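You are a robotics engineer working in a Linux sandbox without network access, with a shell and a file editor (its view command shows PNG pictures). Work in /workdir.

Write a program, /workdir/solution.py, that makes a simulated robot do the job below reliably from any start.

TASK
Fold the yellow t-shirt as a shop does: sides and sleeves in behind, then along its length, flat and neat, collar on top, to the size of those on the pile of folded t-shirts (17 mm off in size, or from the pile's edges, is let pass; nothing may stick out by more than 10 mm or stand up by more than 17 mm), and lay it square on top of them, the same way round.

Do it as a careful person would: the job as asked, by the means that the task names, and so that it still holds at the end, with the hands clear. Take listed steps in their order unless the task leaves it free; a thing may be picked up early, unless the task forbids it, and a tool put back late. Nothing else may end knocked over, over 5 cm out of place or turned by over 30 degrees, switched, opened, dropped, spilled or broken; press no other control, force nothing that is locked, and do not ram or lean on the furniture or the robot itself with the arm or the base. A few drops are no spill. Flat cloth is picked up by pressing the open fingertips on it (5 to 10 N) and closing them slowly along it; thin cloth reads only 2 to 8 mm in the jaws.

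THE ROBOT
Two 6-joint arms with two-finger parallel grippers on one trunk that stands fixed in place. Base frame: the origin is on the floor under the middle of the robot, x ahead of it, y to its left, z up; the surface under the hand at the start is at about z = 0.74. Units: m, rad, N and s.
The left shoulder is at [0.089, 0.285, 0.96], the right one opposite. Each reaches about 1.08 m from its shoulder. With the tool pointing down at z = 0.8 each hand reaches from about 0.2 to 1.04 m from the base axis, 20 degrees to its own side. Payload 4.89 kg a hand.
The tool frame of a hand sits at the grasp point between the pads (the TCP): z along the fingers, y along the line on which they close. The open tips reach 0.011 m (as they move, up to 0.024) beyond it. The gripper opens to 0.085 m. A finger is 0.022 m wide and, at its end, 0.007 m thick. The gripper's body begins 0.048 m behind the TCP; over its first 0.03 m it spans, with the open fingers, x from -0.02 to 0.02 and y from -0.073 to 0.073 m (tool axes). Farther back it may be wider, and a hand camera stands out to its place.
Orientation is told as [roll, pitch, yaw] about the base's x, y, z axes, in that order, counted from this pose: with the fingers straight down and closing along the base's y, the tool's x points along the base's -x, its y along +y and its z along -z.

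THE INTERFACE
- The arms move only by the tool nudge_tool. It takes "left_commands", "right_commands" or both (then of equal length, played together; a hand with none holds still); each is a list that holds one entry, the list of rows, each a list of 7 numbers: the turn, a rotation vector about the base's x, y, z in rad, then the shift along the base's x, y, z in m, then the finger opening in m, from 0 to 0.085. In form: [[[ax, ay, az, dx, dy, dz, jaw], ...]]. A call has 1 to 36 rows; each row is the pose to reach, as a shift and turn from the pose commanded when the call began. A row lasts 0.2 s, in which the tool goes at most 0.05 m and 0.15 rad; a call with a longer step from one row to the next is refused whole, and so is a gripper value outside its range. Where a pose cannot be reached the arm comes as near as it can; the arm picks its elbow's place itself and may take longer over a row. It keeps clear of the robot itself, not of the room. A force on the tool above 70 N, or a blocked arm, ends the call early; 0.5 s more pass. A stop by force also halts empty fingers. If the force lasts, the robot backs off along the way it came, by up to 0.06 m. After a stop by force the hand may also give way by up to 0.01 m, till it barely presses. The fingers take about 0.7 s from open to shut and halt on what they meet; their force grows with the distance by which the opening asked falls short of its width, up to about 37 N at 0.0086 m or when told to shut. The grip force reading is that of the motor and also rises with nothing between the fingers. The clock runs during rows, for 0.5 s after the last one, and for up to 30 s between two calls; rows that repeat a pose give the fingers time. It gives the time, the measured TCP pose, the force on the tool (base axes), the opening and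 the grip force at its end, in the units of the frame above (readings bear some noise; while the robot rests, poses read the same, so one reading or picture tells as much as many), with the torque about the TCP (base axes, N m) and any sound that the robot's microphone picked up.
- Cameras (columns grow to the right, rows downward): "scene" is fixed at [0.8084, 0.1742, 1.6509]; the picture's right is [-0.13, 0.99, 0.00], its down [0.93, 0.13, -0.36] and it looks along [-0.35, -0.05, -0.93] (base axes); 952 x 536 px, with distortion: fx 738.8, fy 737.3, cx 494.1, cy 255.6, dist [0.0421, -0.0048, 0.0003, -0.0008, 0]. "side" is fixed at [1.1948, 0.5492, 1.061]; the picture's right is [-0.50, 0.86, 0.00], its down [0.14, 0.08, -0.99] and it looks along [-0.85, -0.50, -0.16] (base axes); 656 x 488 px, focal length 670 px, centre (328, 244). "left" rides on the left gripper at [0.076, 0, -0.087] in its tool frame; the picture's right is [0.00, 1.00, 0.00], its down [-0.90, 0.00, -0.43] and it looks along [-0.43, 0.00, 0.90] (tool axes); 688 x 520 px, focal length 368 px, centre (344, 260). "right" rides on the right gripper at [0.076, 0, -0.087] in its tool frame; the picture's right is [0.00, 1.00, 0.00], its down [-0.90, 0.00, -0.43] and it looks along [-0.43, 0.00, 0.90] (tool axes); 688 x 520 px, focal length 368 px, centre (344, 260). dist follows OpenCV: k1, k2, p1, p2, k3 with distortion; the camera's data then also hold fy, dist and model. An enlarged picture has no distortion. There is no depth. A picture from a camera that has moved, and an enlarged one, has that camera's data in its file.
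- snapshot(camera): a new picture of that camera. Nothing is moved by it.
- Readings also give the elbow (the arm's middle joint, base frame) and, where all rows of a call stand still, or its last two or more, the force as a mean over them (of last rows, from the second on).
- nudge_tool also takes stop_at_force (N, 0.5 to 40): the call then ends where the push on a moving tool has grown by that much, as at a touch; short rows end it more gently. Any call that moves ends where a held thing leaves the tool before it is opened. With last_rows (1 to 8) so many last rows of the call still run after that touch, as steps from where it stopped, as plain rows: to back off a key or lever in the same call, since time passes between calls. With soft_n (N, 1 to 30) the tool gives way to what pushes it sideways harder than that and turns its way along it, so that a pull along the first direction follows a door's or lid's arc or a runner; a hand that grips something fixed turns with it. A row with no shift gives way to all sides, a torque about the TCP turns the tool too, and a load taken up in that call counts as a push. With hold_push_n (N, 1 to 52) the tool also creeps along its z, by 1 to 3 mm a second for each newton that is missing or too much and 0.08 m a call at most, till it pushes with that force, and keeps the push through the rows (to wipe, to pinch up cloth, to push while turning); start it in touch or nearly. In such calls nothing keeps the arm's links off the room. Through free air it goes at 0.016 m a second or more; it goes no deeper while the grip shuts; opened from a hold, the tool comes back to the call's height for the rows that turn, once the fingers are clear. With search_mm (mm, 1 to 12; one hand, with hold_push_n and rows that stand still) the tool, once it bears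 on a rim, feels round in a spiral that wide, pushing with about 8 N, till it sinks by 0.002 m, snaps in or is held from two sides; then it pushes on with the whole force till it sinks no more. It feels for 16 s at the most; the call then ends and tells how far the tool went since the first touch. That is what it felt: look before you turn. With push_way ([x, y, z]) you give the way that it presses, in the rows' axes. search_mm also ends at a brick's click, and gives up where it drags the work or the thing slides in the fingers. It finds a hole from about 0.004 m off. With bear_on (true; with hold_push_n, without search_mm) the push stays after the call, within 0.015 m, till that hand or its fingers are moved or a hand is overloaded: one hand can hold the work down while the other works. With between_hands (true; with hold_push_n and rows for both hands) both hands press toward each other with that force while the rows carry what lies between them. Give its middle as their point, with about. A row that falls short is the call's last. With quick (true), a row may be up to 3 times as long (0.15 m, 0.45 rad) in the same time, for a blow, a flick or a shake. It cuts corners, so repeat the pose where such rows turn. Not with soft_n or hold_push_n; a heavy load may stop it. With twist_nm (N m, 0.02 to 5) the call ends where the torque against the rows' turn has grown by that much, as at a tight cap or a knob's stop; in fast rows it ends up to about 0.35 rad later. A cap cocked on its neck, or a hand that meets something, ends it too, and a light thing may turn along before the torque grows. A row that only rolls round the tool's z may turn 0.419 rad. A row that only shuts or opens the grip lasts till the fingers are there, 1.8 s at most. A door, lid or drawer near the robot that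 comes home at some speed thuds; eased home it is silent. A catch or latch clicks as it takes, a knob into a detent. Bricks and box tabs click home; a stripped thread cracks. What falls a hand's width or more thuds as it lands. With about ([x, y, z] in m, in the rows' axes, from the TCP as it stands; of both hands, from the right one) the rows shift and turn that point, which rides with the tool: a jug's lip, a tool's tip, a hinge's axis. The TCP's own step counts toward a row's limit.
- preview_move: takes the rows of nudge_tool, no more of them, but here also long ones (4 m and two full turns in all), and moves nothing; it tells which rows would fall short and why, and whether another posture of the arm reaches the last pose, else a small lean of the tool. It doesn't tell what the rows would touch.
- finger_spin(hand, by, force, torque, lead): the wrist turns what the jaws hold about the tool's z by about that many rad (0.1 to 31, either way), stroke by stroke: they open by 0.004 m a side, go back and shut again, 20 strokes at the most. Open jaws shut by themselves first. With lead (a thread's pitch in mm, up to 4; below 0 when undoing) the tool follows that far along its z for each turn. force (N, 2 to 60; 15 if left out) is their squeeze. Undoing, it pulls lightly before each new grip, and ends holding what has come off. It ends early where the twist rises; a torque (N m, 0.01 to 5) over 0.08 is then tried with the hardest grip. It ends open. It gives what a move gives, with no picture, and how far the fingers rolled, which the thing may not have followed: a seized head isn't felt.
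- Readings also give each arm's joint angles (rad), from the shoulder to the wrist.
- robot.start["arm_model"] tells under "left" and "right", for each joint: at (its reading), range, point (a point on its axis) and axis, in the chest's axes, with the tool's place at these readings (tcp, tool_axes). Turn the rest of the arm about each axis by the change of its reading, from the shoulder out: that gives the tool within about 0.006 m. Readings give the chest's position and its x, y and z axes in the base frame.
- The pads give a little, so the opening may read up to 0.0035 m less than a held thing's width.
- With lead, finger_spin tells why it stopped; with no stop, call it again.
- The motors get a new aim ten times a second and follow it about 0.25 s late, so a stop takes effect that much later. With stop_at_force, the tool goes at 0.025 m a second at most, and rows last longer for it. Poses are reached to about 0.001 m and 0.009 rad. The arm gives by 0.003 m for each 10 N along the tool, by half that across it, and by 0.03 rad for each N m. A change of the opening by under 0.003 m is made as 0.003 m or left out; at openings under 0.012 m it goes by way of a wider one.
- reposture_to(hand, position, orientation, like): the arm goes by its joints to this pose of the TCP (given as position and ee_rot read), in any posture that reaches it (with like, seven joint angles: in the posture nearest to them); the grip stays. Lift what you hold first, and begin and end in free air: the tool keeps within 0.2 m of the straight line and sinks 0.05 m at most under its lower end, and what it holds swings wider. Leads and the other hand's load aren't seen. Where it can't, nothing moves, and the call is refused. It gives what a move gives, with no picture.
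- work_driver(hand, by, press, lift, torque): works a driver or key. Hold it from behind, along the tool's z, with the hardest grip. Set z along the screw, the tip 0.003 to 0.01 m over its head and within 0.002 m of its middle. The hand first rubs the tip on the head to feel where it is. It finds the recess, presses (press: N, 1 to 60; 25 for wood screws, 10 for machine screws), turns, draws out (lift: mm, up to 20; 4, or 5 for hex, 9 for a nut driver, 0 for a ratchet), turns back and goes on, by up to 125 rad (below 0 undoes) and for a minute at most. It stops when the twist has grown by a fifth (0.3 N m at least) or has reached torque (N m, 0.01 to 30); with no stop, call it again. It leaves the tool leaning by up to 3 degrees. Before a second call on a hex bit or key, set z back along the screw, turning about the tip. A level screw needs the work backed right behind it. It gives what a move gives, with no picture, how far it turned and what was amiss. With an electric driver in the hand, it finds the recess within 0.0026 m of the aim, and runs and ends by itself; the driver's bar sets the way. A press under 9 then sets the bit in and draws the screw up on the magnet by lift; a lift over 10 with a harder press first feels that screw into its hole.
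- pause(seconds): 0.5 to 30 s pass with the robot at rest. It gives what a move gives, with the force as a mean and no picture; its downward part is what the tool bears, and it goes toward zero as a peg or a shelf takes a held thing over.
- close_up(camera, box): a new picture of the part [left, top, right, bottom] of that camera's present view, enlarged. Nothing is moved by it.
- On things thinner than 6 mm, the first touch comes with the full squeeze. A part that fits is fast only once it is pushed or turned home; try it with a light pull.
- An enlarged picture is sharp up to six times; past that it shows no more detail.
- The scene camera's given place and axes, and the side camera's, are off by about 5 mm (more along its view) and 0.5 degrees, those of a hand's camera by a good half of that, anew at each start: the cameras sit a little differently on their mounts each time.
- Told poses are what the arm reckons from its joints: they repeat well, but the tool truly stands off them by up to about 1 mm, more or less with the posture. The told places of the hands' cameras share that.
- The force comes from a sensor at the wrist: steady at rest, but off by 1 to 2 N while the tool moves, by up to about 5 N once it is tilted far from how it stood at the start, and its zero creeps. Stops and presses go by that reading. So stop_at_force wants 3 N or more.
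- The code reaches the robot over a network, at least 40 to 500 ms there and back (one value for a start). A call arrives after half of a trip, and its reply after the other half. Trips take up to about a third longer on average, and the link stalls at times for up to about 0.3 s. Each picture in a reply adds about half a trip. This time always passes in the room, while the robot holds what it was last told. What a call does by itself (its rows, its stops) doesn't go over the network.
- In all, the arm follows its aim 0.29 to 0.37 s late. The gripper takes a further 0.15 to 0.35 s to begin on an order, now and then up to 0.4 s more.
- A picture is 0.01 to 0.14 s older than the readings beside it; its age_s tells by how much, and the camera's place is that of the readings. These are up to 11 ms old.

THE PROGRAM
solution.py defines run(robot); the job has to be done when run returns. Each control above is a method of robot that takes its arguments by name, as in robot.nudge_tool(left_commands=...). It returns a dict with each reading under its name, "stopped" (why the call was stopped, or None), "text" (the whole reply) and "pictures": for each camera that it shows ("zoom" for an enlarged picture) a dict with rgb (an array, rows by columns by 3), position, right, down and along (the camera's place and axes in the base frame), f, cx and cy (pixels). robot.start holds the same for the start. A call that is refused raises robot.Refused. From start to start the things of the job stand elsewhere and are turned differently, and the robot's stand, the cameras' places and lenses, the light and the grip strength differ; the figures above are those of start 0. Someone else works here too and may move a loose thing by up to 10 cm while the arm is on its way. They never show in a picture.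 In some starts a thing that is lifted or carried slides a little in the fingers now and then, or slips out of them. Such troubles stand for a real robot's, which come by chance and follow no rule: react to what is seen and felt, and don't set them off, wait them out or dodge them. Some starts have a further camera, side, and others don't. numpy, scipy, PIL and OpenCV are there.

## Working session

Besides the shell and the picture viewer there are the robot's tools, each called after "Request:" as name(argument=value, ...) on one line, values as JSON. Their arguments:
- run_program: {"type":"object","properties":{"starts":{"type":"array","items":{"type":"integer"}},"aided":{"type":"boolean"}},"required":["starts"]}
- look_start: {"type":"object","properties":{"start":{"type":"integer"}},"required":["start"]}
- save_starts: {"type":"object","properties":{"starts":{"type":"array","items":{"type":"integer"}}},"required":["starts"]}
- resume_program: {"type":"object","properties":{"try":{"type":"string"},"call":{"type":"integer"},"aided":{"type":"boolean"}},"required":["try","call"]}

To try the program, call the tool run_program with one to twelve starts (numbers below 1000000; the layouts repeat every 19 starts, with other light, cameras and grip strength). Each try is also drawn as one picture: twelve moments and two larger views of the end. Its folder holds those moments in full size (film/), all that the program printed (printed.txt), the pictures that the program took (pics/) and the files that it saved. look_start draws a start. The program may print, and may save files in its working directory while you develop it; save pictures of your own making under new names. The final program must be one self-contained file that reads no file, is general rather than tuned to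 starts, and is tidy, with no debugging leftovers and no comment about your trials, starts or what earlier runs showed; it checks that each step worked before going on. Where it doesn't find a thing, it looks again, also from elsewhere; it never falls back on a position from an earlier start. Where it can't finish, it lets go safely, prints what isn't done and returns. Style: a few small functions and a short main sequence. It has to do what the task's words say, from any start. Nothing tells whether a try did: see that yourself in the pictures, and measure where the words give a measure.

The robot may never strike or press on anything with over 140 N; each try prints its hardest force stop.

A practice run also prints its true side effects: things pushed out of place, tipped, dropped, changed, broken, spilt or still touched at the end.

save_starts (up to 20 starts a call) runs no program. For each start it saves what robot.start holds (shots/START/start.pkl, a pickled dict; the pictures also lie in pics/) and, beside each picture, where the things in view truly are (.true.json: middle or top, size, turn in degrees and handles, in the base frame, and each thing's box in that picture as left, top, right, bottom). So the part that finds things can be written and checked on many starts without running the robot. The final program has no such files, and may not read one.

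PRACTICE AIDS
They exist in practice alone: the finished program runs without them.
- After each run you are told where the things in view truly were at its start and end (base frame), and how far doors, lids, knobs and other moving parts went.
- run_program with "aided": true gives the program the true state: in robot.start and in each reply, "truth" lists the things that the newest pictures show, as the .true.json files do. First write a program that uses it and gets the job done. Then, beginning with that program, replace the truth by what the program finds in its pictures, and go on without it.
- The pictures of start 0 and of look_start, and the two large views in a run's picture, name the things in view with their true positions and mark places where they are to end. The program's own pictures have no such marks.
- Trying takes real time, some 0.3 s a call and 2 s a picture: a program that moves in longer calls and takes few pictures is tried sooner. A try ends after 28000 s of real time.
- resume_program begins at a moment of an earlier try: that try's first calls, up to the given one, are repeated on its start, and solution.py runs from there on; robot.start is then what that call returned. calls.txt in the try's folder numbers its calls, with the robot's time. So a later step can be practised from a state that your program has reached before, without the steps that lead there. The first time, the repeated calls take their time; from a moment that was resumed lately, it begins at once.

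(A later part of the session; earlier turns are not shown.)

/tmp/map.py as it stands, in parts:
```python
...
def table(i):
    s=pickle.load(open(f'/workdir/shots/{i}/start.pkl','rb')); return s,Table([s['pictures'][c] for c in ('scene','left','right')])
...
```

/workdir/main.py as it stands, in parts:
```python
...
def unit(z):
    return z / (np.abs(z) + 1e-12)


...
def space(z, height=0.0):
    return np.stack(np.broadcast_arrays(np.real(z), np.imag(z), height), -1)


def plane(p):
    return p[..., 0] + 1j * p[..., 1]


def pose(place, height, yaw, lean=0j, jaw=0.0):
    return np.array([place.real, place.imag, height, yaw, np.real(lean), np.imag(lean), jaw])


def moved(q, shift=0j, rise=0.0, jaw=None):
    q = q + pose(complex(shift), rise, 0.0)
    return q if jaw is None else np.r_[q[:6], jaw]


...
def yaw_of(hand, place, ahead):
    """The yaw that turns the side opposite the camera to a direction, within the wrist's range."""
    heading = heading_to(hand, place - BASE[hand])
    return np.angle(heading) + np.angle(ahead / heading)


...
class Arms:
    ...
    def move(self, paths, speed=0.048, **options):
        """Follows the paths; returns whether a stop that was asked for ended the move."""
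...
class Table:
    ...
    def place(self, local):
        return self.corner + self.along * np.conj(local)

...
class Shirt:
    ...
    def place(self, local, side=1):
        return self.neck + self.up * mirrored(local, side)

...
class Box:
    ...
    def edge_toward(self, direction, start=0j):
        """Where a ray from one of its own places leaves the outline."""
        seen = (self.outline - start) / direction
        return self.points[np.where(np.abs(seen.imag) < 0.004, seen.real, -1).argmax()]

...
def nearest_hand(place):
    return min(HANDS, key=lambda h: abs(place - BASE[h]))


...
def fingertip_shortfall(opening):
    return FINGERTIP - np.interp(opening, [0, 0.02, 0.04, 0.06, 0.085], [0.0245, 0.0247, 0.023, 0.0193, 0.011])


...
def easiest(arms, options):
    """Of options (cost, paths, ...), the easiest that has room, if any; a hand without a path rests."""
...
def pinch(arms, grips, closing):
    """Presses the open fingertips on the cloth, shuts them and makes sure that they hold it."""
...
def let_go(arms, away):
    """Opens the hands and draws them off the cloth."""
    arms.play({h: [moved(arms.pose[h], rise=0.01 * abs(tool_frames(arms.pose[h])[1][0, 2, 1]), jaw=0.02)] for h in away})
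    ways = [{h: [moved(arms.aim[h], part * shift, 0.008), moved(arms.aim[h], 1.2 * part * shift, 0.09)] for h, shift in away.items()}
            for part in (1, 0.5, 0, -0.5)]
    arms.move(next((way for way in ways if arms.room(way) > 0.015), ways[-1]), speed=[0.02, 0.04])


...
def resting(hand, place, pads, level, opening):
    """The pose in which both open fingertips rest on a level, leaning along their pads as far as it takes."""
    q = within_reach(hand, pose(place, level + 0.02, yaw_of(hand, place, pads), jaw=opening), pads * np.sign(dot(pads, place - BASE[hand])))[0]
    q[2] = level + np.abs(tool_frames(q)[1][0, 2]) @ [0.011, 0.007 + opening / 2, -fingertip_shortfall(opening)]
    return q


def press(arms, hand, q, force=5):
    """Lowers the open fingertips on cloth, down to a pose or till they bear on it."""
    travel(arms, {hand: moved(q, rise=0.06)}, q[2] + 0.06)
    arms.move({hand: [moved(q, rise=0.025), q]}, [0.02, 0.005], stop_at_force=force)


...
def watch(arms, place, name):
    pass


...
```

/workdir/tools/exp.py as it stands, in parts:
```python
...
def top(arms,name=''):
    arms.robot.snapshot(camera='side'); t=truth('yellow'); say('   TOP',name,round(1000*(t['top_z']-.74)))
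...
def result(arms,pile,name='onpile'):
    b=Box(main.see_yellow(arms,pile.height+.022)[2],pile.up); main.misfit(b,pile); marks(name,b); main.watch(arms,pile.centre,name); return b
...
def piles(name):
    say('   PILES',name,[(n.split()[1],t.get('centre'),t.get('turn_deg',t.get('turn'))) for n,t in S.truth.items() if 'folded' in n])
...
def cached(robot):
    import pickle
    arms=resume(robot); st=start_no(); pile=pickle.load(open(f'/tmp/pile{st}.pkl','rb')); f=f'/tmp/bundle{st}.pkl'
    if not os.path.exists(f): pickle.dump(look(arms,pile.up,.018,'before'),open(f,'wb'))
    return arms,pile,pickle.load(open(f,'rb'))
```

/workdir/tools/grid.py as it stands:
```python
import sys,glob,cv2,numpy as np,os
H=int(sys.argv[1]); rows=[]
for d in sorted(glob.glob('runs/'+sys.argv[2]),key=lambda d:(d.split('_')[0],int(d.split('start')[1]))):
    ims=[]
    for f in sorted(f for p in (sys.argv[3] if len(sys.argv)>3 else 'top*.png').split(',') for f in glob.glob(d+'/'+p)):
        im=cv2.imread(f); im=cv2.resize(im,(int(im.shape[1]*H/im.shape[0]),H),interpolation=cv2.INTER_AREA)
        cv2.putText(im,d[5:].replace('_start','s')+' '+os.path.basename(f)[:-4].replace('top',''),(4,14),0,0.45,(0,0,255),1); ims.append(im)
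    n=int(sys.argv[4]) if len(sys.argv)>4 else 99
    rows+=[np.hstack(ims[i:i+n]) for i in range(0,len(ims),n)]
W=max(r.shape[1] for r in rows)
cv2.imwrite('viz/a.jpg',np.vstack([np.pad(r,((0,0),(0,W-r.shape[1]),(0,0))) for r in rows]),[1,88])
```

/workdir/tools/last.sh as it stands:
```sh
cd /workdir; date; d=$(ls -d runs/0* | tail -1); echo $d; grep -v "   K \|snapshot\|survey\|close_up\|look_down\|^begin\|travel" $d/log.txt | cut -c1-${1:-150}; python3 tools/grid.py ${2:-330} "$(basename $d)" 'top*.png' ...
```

```bash
bash /workdir/tools/last.sh
```

```text
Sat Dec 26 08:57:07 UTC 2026
runs/032_start2
   BOX before 0.214 x 0.184 extent [-0.11  -0.093  0.099] top 0.785 local (0.345+0.24j)
   MARKS before hem(72,43,12) hem(62,-10,14) cuff(13,31,16) cuff(-51,18,14) neck(99,4,2)
   PINCH {'left': ((0.411+0.209j), 'lean 0.50')}
[8 t=281.4 w=22] pinch<tow | l [0.7191, 0.1368, 0.7732] F[-2.2, -1.4, 0.7] j0.0543 
[9 t=284.1 w=44] pinch<tow | l [0.7308, 0.1547, 0.7693] F[-3.5, -3.5, 8.5] j0.0075 
[10 t=286.5 w=63] tow | l [0.8565, 0.3913, 0.8275] F[-1.0, -1.1, 0.3] j0.0064 
[12 t=288.3 w=78] let_go<tow | l [0.8564, 0.3914, 0.8276] F[-0.9, -0.3, 0.0] j0.0196 
[13 t=289.9 w=89] let_go<tow | l [0.8687, 0.4119, 0.9182] F[-0.4, -0.2, -0.9] j0.0196 
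   TOP landed 87
[17 t=297.2 w=114] press<pat<tow | l [0.8584, 0.3932, 0.8142] F[-0.2, 0.2, 2.2] j0.0508 stopped in row 7 (left hand): the force on the tool changed by
[18 t=298.8 w=122] pat<tow | l [0.8578, 0.3937, 0.8834] F[-0.5, 0.4, -0.8] j0.0508 
   BOX onpile 0.212 x 0.196 extent [-0.111 -0.099  0.102] top 0.822 local (0.628+0.152j)
   RESULT off (up,side) mm (-6.6-7.5j) turn 0.5 misfit 18
   MARKS onpile hem(75,39,60) hem(62,-27,52) cuff(20,19,57) cuff(-42,22,56) neck(98,6,47)
   PILES end [('blue', [0.839, 0.322, 0.771], None), ('green', [0.855, 0.324, 0.75], None)]
```

View /workdir/viz/a.jpg

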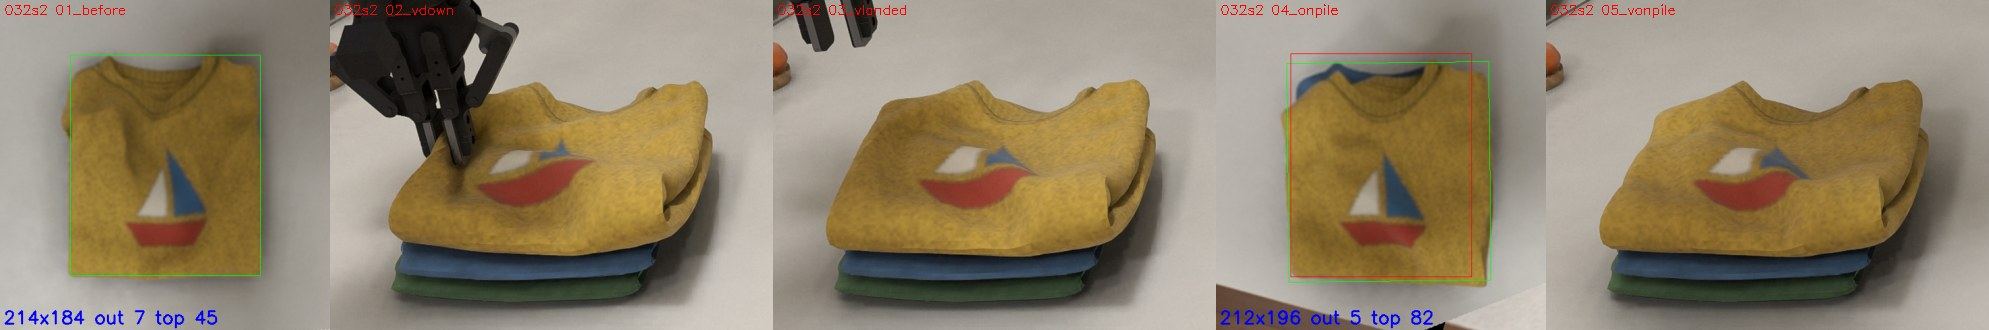

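```bash
cd /workdir; cat >> tools/exp.py <<'E'
def scoop_rows(hand,edge,outward,ahead,bite,high,gap=.012,drift=0.):
    rows=[]
    ops=np.r_[np.linspace(bite+gap,.013,6),.0105,.009]
    for k,opening in enumerate(ops):
        jaw=opening*(opening>.012); tilt=np.arcsin(high/(opening+.007))
        closing, fingers = space(-outward * np.cos(tilt), np.sin(tilt)), space(-outward * np.sin(tilt), -np.cos(tilt))
        tip = space(edge - (bite+drift*k/7) * outward, high - 0.002) + fingertip_shortfall(opening) * fingers - opening / 2 * closing
        rows.append(pose(plane(tip), tip[2], yaw_of(hand, edge, ahead), -tilt * outward, jaw))
    return rows
def tow2(arms,bundle,pile,climb,bite=.022,high=.008,ahead_=.012,speed=.045,lean=lambda s:.1+s,pat=True,at=0.,balance=-.015,peek=None,drift=0.):
    hand = nearest_hand(pile.centre)
    side = 1j * np.sign(dot(1j * pile.up, arms.table.along))
    heading, way = bundle.up * side, pile.up * side
    pull=pile.up*unit(.13*side+at-balance)
    end, options = pile.place(at + (bundle.width / 2 - ahead_) * side), []
    for ahead in (1j * heading, -1j * heading):
        closing = scoop_rows(hand, bundle.edge_toward(side, at), heading, ahead, bite,high,drift=drift)
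        c = [pose(end - short * pull, height, closing[0][3] + np.angle(way / heading), -lean(short) * way) for short, height in climb]
        options.append((0, {hand: closing + [moved(closing[-1], 0.02 * heading, 0.015)] + c}))
    path = main.easiest(arms, options)[1][hand]
    main.pinch(arms, {hand: path[0]}, {hand: path[1:len(closing)]})
    if peek:
        arms.move({hand: path[len(closing):-peek]}, speed); main.watch(arms,plane(arms.aim[hand]),'mid'); arms.move({hand: path[-peek:]}, speed)
    else: arms.move({hand: path[len(closing):]}, speed)
    main.watch(arms,pile.centre,'down')
    let_go(arms, {hand: 0.02 * way}); main.watch(arms, pile.centre, "landed"); top(arms,'landed')
    if pat: main.pat(arms, end - 0.01 * way, pile.up, pile.height + 0.006, 0.05)
E
cat > solution.py <<'E'
import sys; sys.path.insert(0,'/workdir/tools')
from exp import *
def run(robot):
    arms,pile,b=cached(robot)
    tow2(arms,b,pile,[(.21,.07),(.17,.092),(.12,.095),(.07,.092),(.03,.08),(0,.058)],at=.0,peek=3)
    result(arms,pile); piles('end')
E
```

```text
(no output)
```

Request:
resume_program(try="runs/027_start2", call=128, aided=true)

```text
start 2: the program ran to its end; ended at 303 s after 21 calls; force stops 0; side effects: none; picture: runs/033_start2/film.png
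truly, at the start (base frame, m): yellow t-shirt middle [0.706, 0.119, 0.766], its own corners (two of the hem, then the upper outer ends) [[0.712, 0.101, 0.741], [0.737, 0.163, 0.741], [0.753, 0.202, 0.745], [0.687, 0.022, 0.741]], the middle of its top edge [0.798, 0.189, 0.741], 24% lying open
truly, at the end (base frame, m): yellow t-shirt middle [0.823, 0.331, 0.792], its own corners (two of the hem, then the upper outer ends) [[0.922, 0.331, 0.79], [0.873, 0.275, 0.79], [0.859, 0.336, 0.796], [0.806, 0.365, 0.798]], the middle of its top edge [0.919, 0.279, 0.783], 28% lying open; folded blue t-shirt middle [0.854, 0.34, 0.771], turned -125.0 degrees; folded green t-shirt middle [0.863, 0.335, 0.75], turned -125.0 degrees
```

```bash
bash /workdir/tools/last.sh
```

```text
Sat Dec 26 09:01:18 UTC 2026
runs/033_start2
   PINCH {'left': ((0.428+0.219j), 'lean 0.20')}
[2 t=272.1 w=12] pinch<tow2 | l [0.7349, 0.1355, 0.7698] F[-0.9, 0.0, 5.1] j0.0341 
[3 t=274.3 w=32] pinch<tow2 | l [0.7329, 0.1317, 0.7686] F[-2.1, 0.0, 6.9] j0.0072 
[4 t=276.7 w=54] tow2 | l [0.8062, 0.3009, 0.8599] F[-1.4, -1.0, -0.3] j0.0048 
[6 t=278.3 w=75] tow2 | l [0.8752, 0.3956, 0.8251] F[-1.5, -1.9, 1.9] j0.0052 
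[8 t=280.1 w=92] let_go<tow2 | l [0.8759, 0.3955, 0.8247] F[-0.6, -0.2, -0.4] j0.02 
[9 t=281.6 w=102] let_go<tow2 | l [0.887, 0.416, 0.9142] F[-0.5, -0.4, -0.5] j0.02 
   TOP landed 80
[13 t=288.6 w=122] press<pat<tow2 | l [0.8699, 0.3848, 0.8142] F[-0.9, 0.1, 2.8] j0.0501 stopped in row 7 (left hand): the force on the tool changed b
[14 t=290.1 w=131] pat<tow2 | l [0.8694, 0.384, 0.883] F[-0.4, 0.4, -0.7] j0.0501 
   BOX onpile 0.214 x 0.192 extent [-0.11  -0.097  0.101] top 0.815 local (0.634+0.151j)
   RESULT off (up,side) mm (-5.6-1.6j) turn 0.5 misfit 11
   MARKS onpile hem(78,50,50) hem(62,-22,50) cuff(20,24,56) cuff(-40,24,58) neck(100,3,43)
   PILES end [('blue', [0.854, 0.34, 0.771], None), ('green', [0.863, 0.335, 0.75], None)]
```

View /workdir/viz/a.jpg

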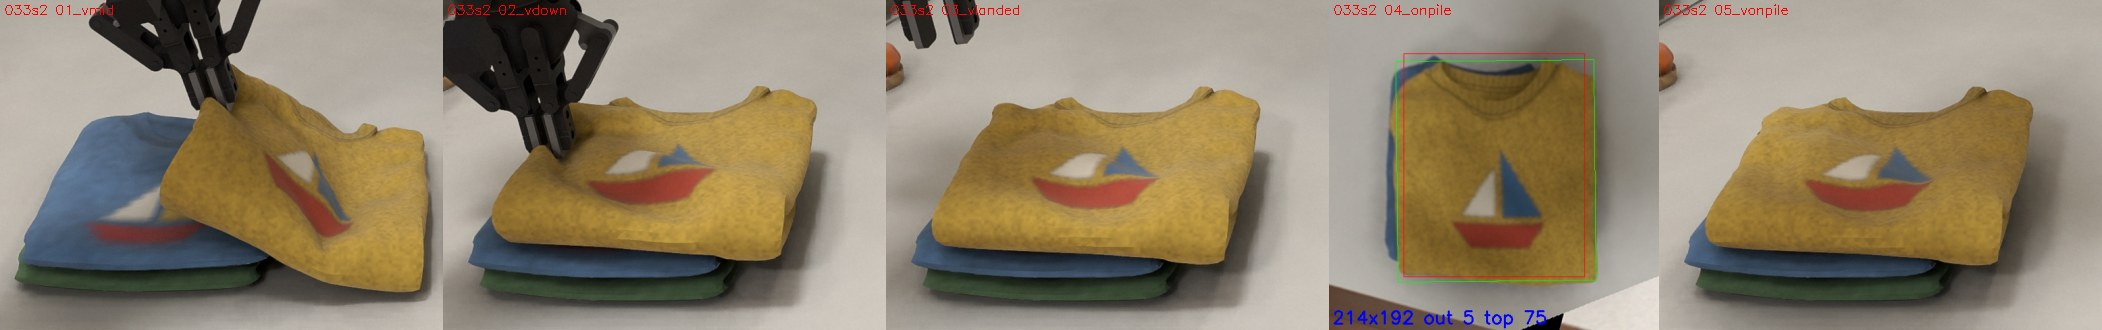

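```bash
cd /workdir; cat > solution.py <<'E'
import sys; sys.path.insert(0,'/workdir/tools')
from exp import *
def run(robot):
    arms,pile,b=cached(robot)
    tow2(arms,b,pile,[(.21,.075),(.17,.105),(.12,.117),(.07,.117),(.03,.098),(0,.058)],at=.0,ahead_=.008)
    result(arms,pile); piles('end')
E
```

```text
(no output)
```

Request:
resume_program(try="runs/027_start2", call=128, aided=true)

```text
start 2: the program ran to its end; ended at 301 s after 19 calls; force stops 0; side effects: none; picture: runs/034_start2/film.png
truly, at the start (base frame, m): yellow t-shirt middle [0.706, 0.119, 0.766], its own corners (two of the hem, then the upper outer ends) [[0.712, 0.101, 0.741], [0.737, 0.163, 0.741], [0.753, 0.202, 0.745], [0.687, 0.022, 0.741]], the middle of its top edge [0.798, 0.189, 0.741], 24% lying open
truly, at the end (base frame, m): yellow t-shirt middle [0.824, 0.336, 0.794], its own corners (two of the hem, then the upper outer ends) [[0.924, 0.335, 0.79], [0.874, 0.277, 0.793], [0.86, 0.339, 0.796], [0.806, 0.371, 0.797]], the middle of its top edge [0.921, 0.285, 0.783], 28% lying open; folded blue t-shirt middle [0.839, 0.322, 0.771], turned -120.0 degrees; folded green t-shirt middle [0.855, 0.324, 0.75], turned -123.0 degrees; cotton reel middle [1.025, 0.522, 0.758], turned 45.0 degrees
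```

```bash
bash /workdir/tools/last.sh 150 400 | grep -v "^\["
```

```text
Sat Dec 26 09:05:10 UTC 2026
runs/034_start2
   PINCH {'left': ((0.428+0.219j), 'lean 0.20')}
   TOP landed 80
   BOX onpile 0.217 x 0.195 extent [-0.111 -0.1    0.103] top 0.819 local (0.637+0.151j)
   RESULT off (up,side) mm (-5.2+1.6j) turn -0.5 misfit 12
   MARKS onpile hem(76,53,50) hem(62,-22,53) cuff(19,25,56) cuff(-44,25,57) neck(98,8,43)
   PILES end [('blue', [0.839, 0.322, 0.771], None), ('green', [0.855, 0.324, 0.75], None)]
```

View /workdir/viz/a.jpg

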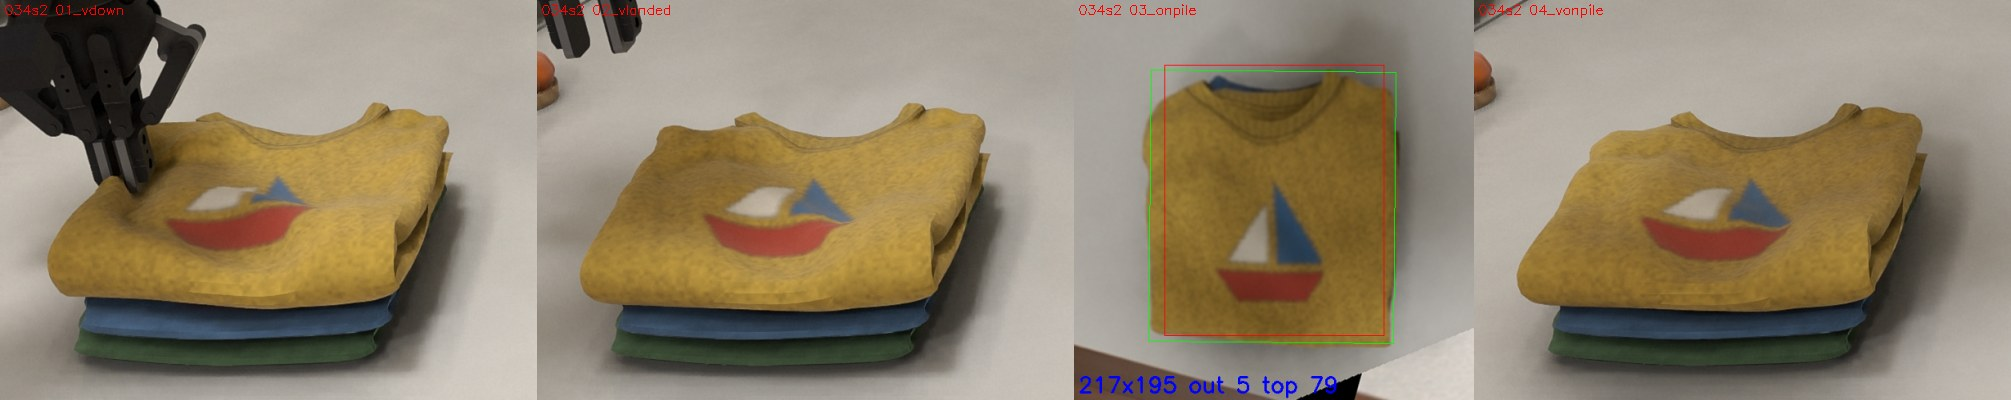

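```bash
cd /workdir; cat >> tools/exp.py <<'E'
def stroke(arms,place,along,shift,level,opening=.05,push=3):
    hand=nearest_hand(place); pads=1j*along*np.sign(dot(1j*along,place-BASE[hand]))
    q=main.resting(hand,place,pads,level,opening); main.press(arms,hand,moved(q,rise=-.004),push)
    arms.move({hand:[moved(arms.aim[hand],shift)]},.006,hold_push_n=push)
    arms.move({hand:[moved(arms.aim[hand],rise=.07)]},.02)
E
cat > solution.py <<'E'
import sys; sys.path.insert(0,'/workdir/tools')
from exp import *
def run(robot):
    arms,pile,b=cached(robot)
    tow2(arms,b,pile,[(.21,.075),(.17,.102),(.12,.109),(.07,.109),(.03,.092),(0,.058)],at=.0,ahead_=.008,bite=.02,pat=False)
    way=1j*pile.up
    result(arms,pile)
    stroke(arms,pile.place(-.06-.06j),pile.up,-.014*way,pile.height+.008); result(arms,pile)
    stroke(arms,pile.place(.02-.06j),pile.up,-.014*way,pile.height+.008); result(arms,pile)
    main.pat(arms,pile.place(-.06+.065j),pile.up,pile.height+.006,.05); top(arms)
    main.pat(arms,pile.place(.02+.065j),pile.up,pile.height+.006,.05); top(arms)
    result(arms,pile); piles('end')
E
```

```text
(no output)
```

Request:
resume_program(try="runs/027_start2", call=128, aided=true)

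```text
start 2: the program ran to its end; ended at 362 s after 53 calls; force stops 0; side effects: none; picture: runs/035_start2/film.png
truly, at the start (base frame, m): yellow t-shirt middle [0.706, 0.119, 0.766], its own corners (two of the hem, then the upper outer ends) [[0.712, 0.101, 0.741], [0.737, 0.163, 0.741], [0.753, 0.202, 0.745], [0.687, 0.022, 0.741]], the middle of its top edge [0.798, 0.189, 0.741], 24% lying open
truly, at the end (base frame, m): yellow t-shirt middle [0.814, 0.321, 0.793], its own corners (two of the hem, then the upper outer ends) [[0.902, 0.314, 0.793], [0.863, 0.264, 0.791], [0.845, 0.326, 0.798], [0.799, 0.359, 0.799]], the middle of its top edge [0.913, 0.274, 0.784], 28% lying open; folded blue t-shirt middle [0.841, 0.323, 0.771], turned -123.0 degrees; folded green t-shirt middle [0.855, 0.322, 0.75], turned -124.0 degrees
```

```bash
bash /workdir/tools/last.sh 150 360 | grep -v "^\["
```

```text
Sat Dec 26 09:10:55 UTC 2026
runs/035_start2
   PINCH {'left': ((0.429+0.219j), 'lean 0.21')}
   TOP landed 83
   BOX onpile 0.213 x 0.197 extent [-0.114 -0.1    0.101] top 0.823 local (0.633+0.153j)
   RESULT off (up,side) mm (-4.4-2.9j) turn 1.2 misfit 16
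   MARKS onpile hem(61,32,52) hem(57,-25,52) cuff(13,20,58) cuff(-45,24,58) neck(96,10,45)
   BOX onpile 0.216 x 0.201 extent [-0.113 -0.102  0.102] top 0.820 local (0.627+0.152j)
   RESULT off (up,side) mm (-7-8.4j) turn 1.5 misfit 24
   MARKS onpile hem(65,37,53) hem(59,-24,52) cuff(14,20,58) cuff(-43,27,58) neck(97,9,45)
   BOX onpile 0.218 x 0.199 extent [-0.113 -0.101  0.103] top 0.822 local (0.621+0.154j)
   RESULT off (up,side) mm (-6.2-14.7j) turn -0.2 misfit 27
   MARKS onpile hem(65,40,52) hem(59,-23,51) cuff(14,21,58) cuff(-44,27,58) neck(98,9,45)
   TOP  81
   TOP  75
   BOX onpile 0.218 x 0.200 extent [-0.113 -0.102  0.101] top 0.815 local (0.622+0.153j)
   RESULT off (up,side) mm (-6.9-13.8j) turn 0.3 misfit 26
   MARKS onpile hem(70,38,53) hem(60,-24,51) cuff(14,21,58) cuff(-42,27,59) neck(99,9,44)
   PILES end [('blue', [0.841, 0.323, 0.771], None), ('green', [0.855, 0.322, 0.75], None)]
```

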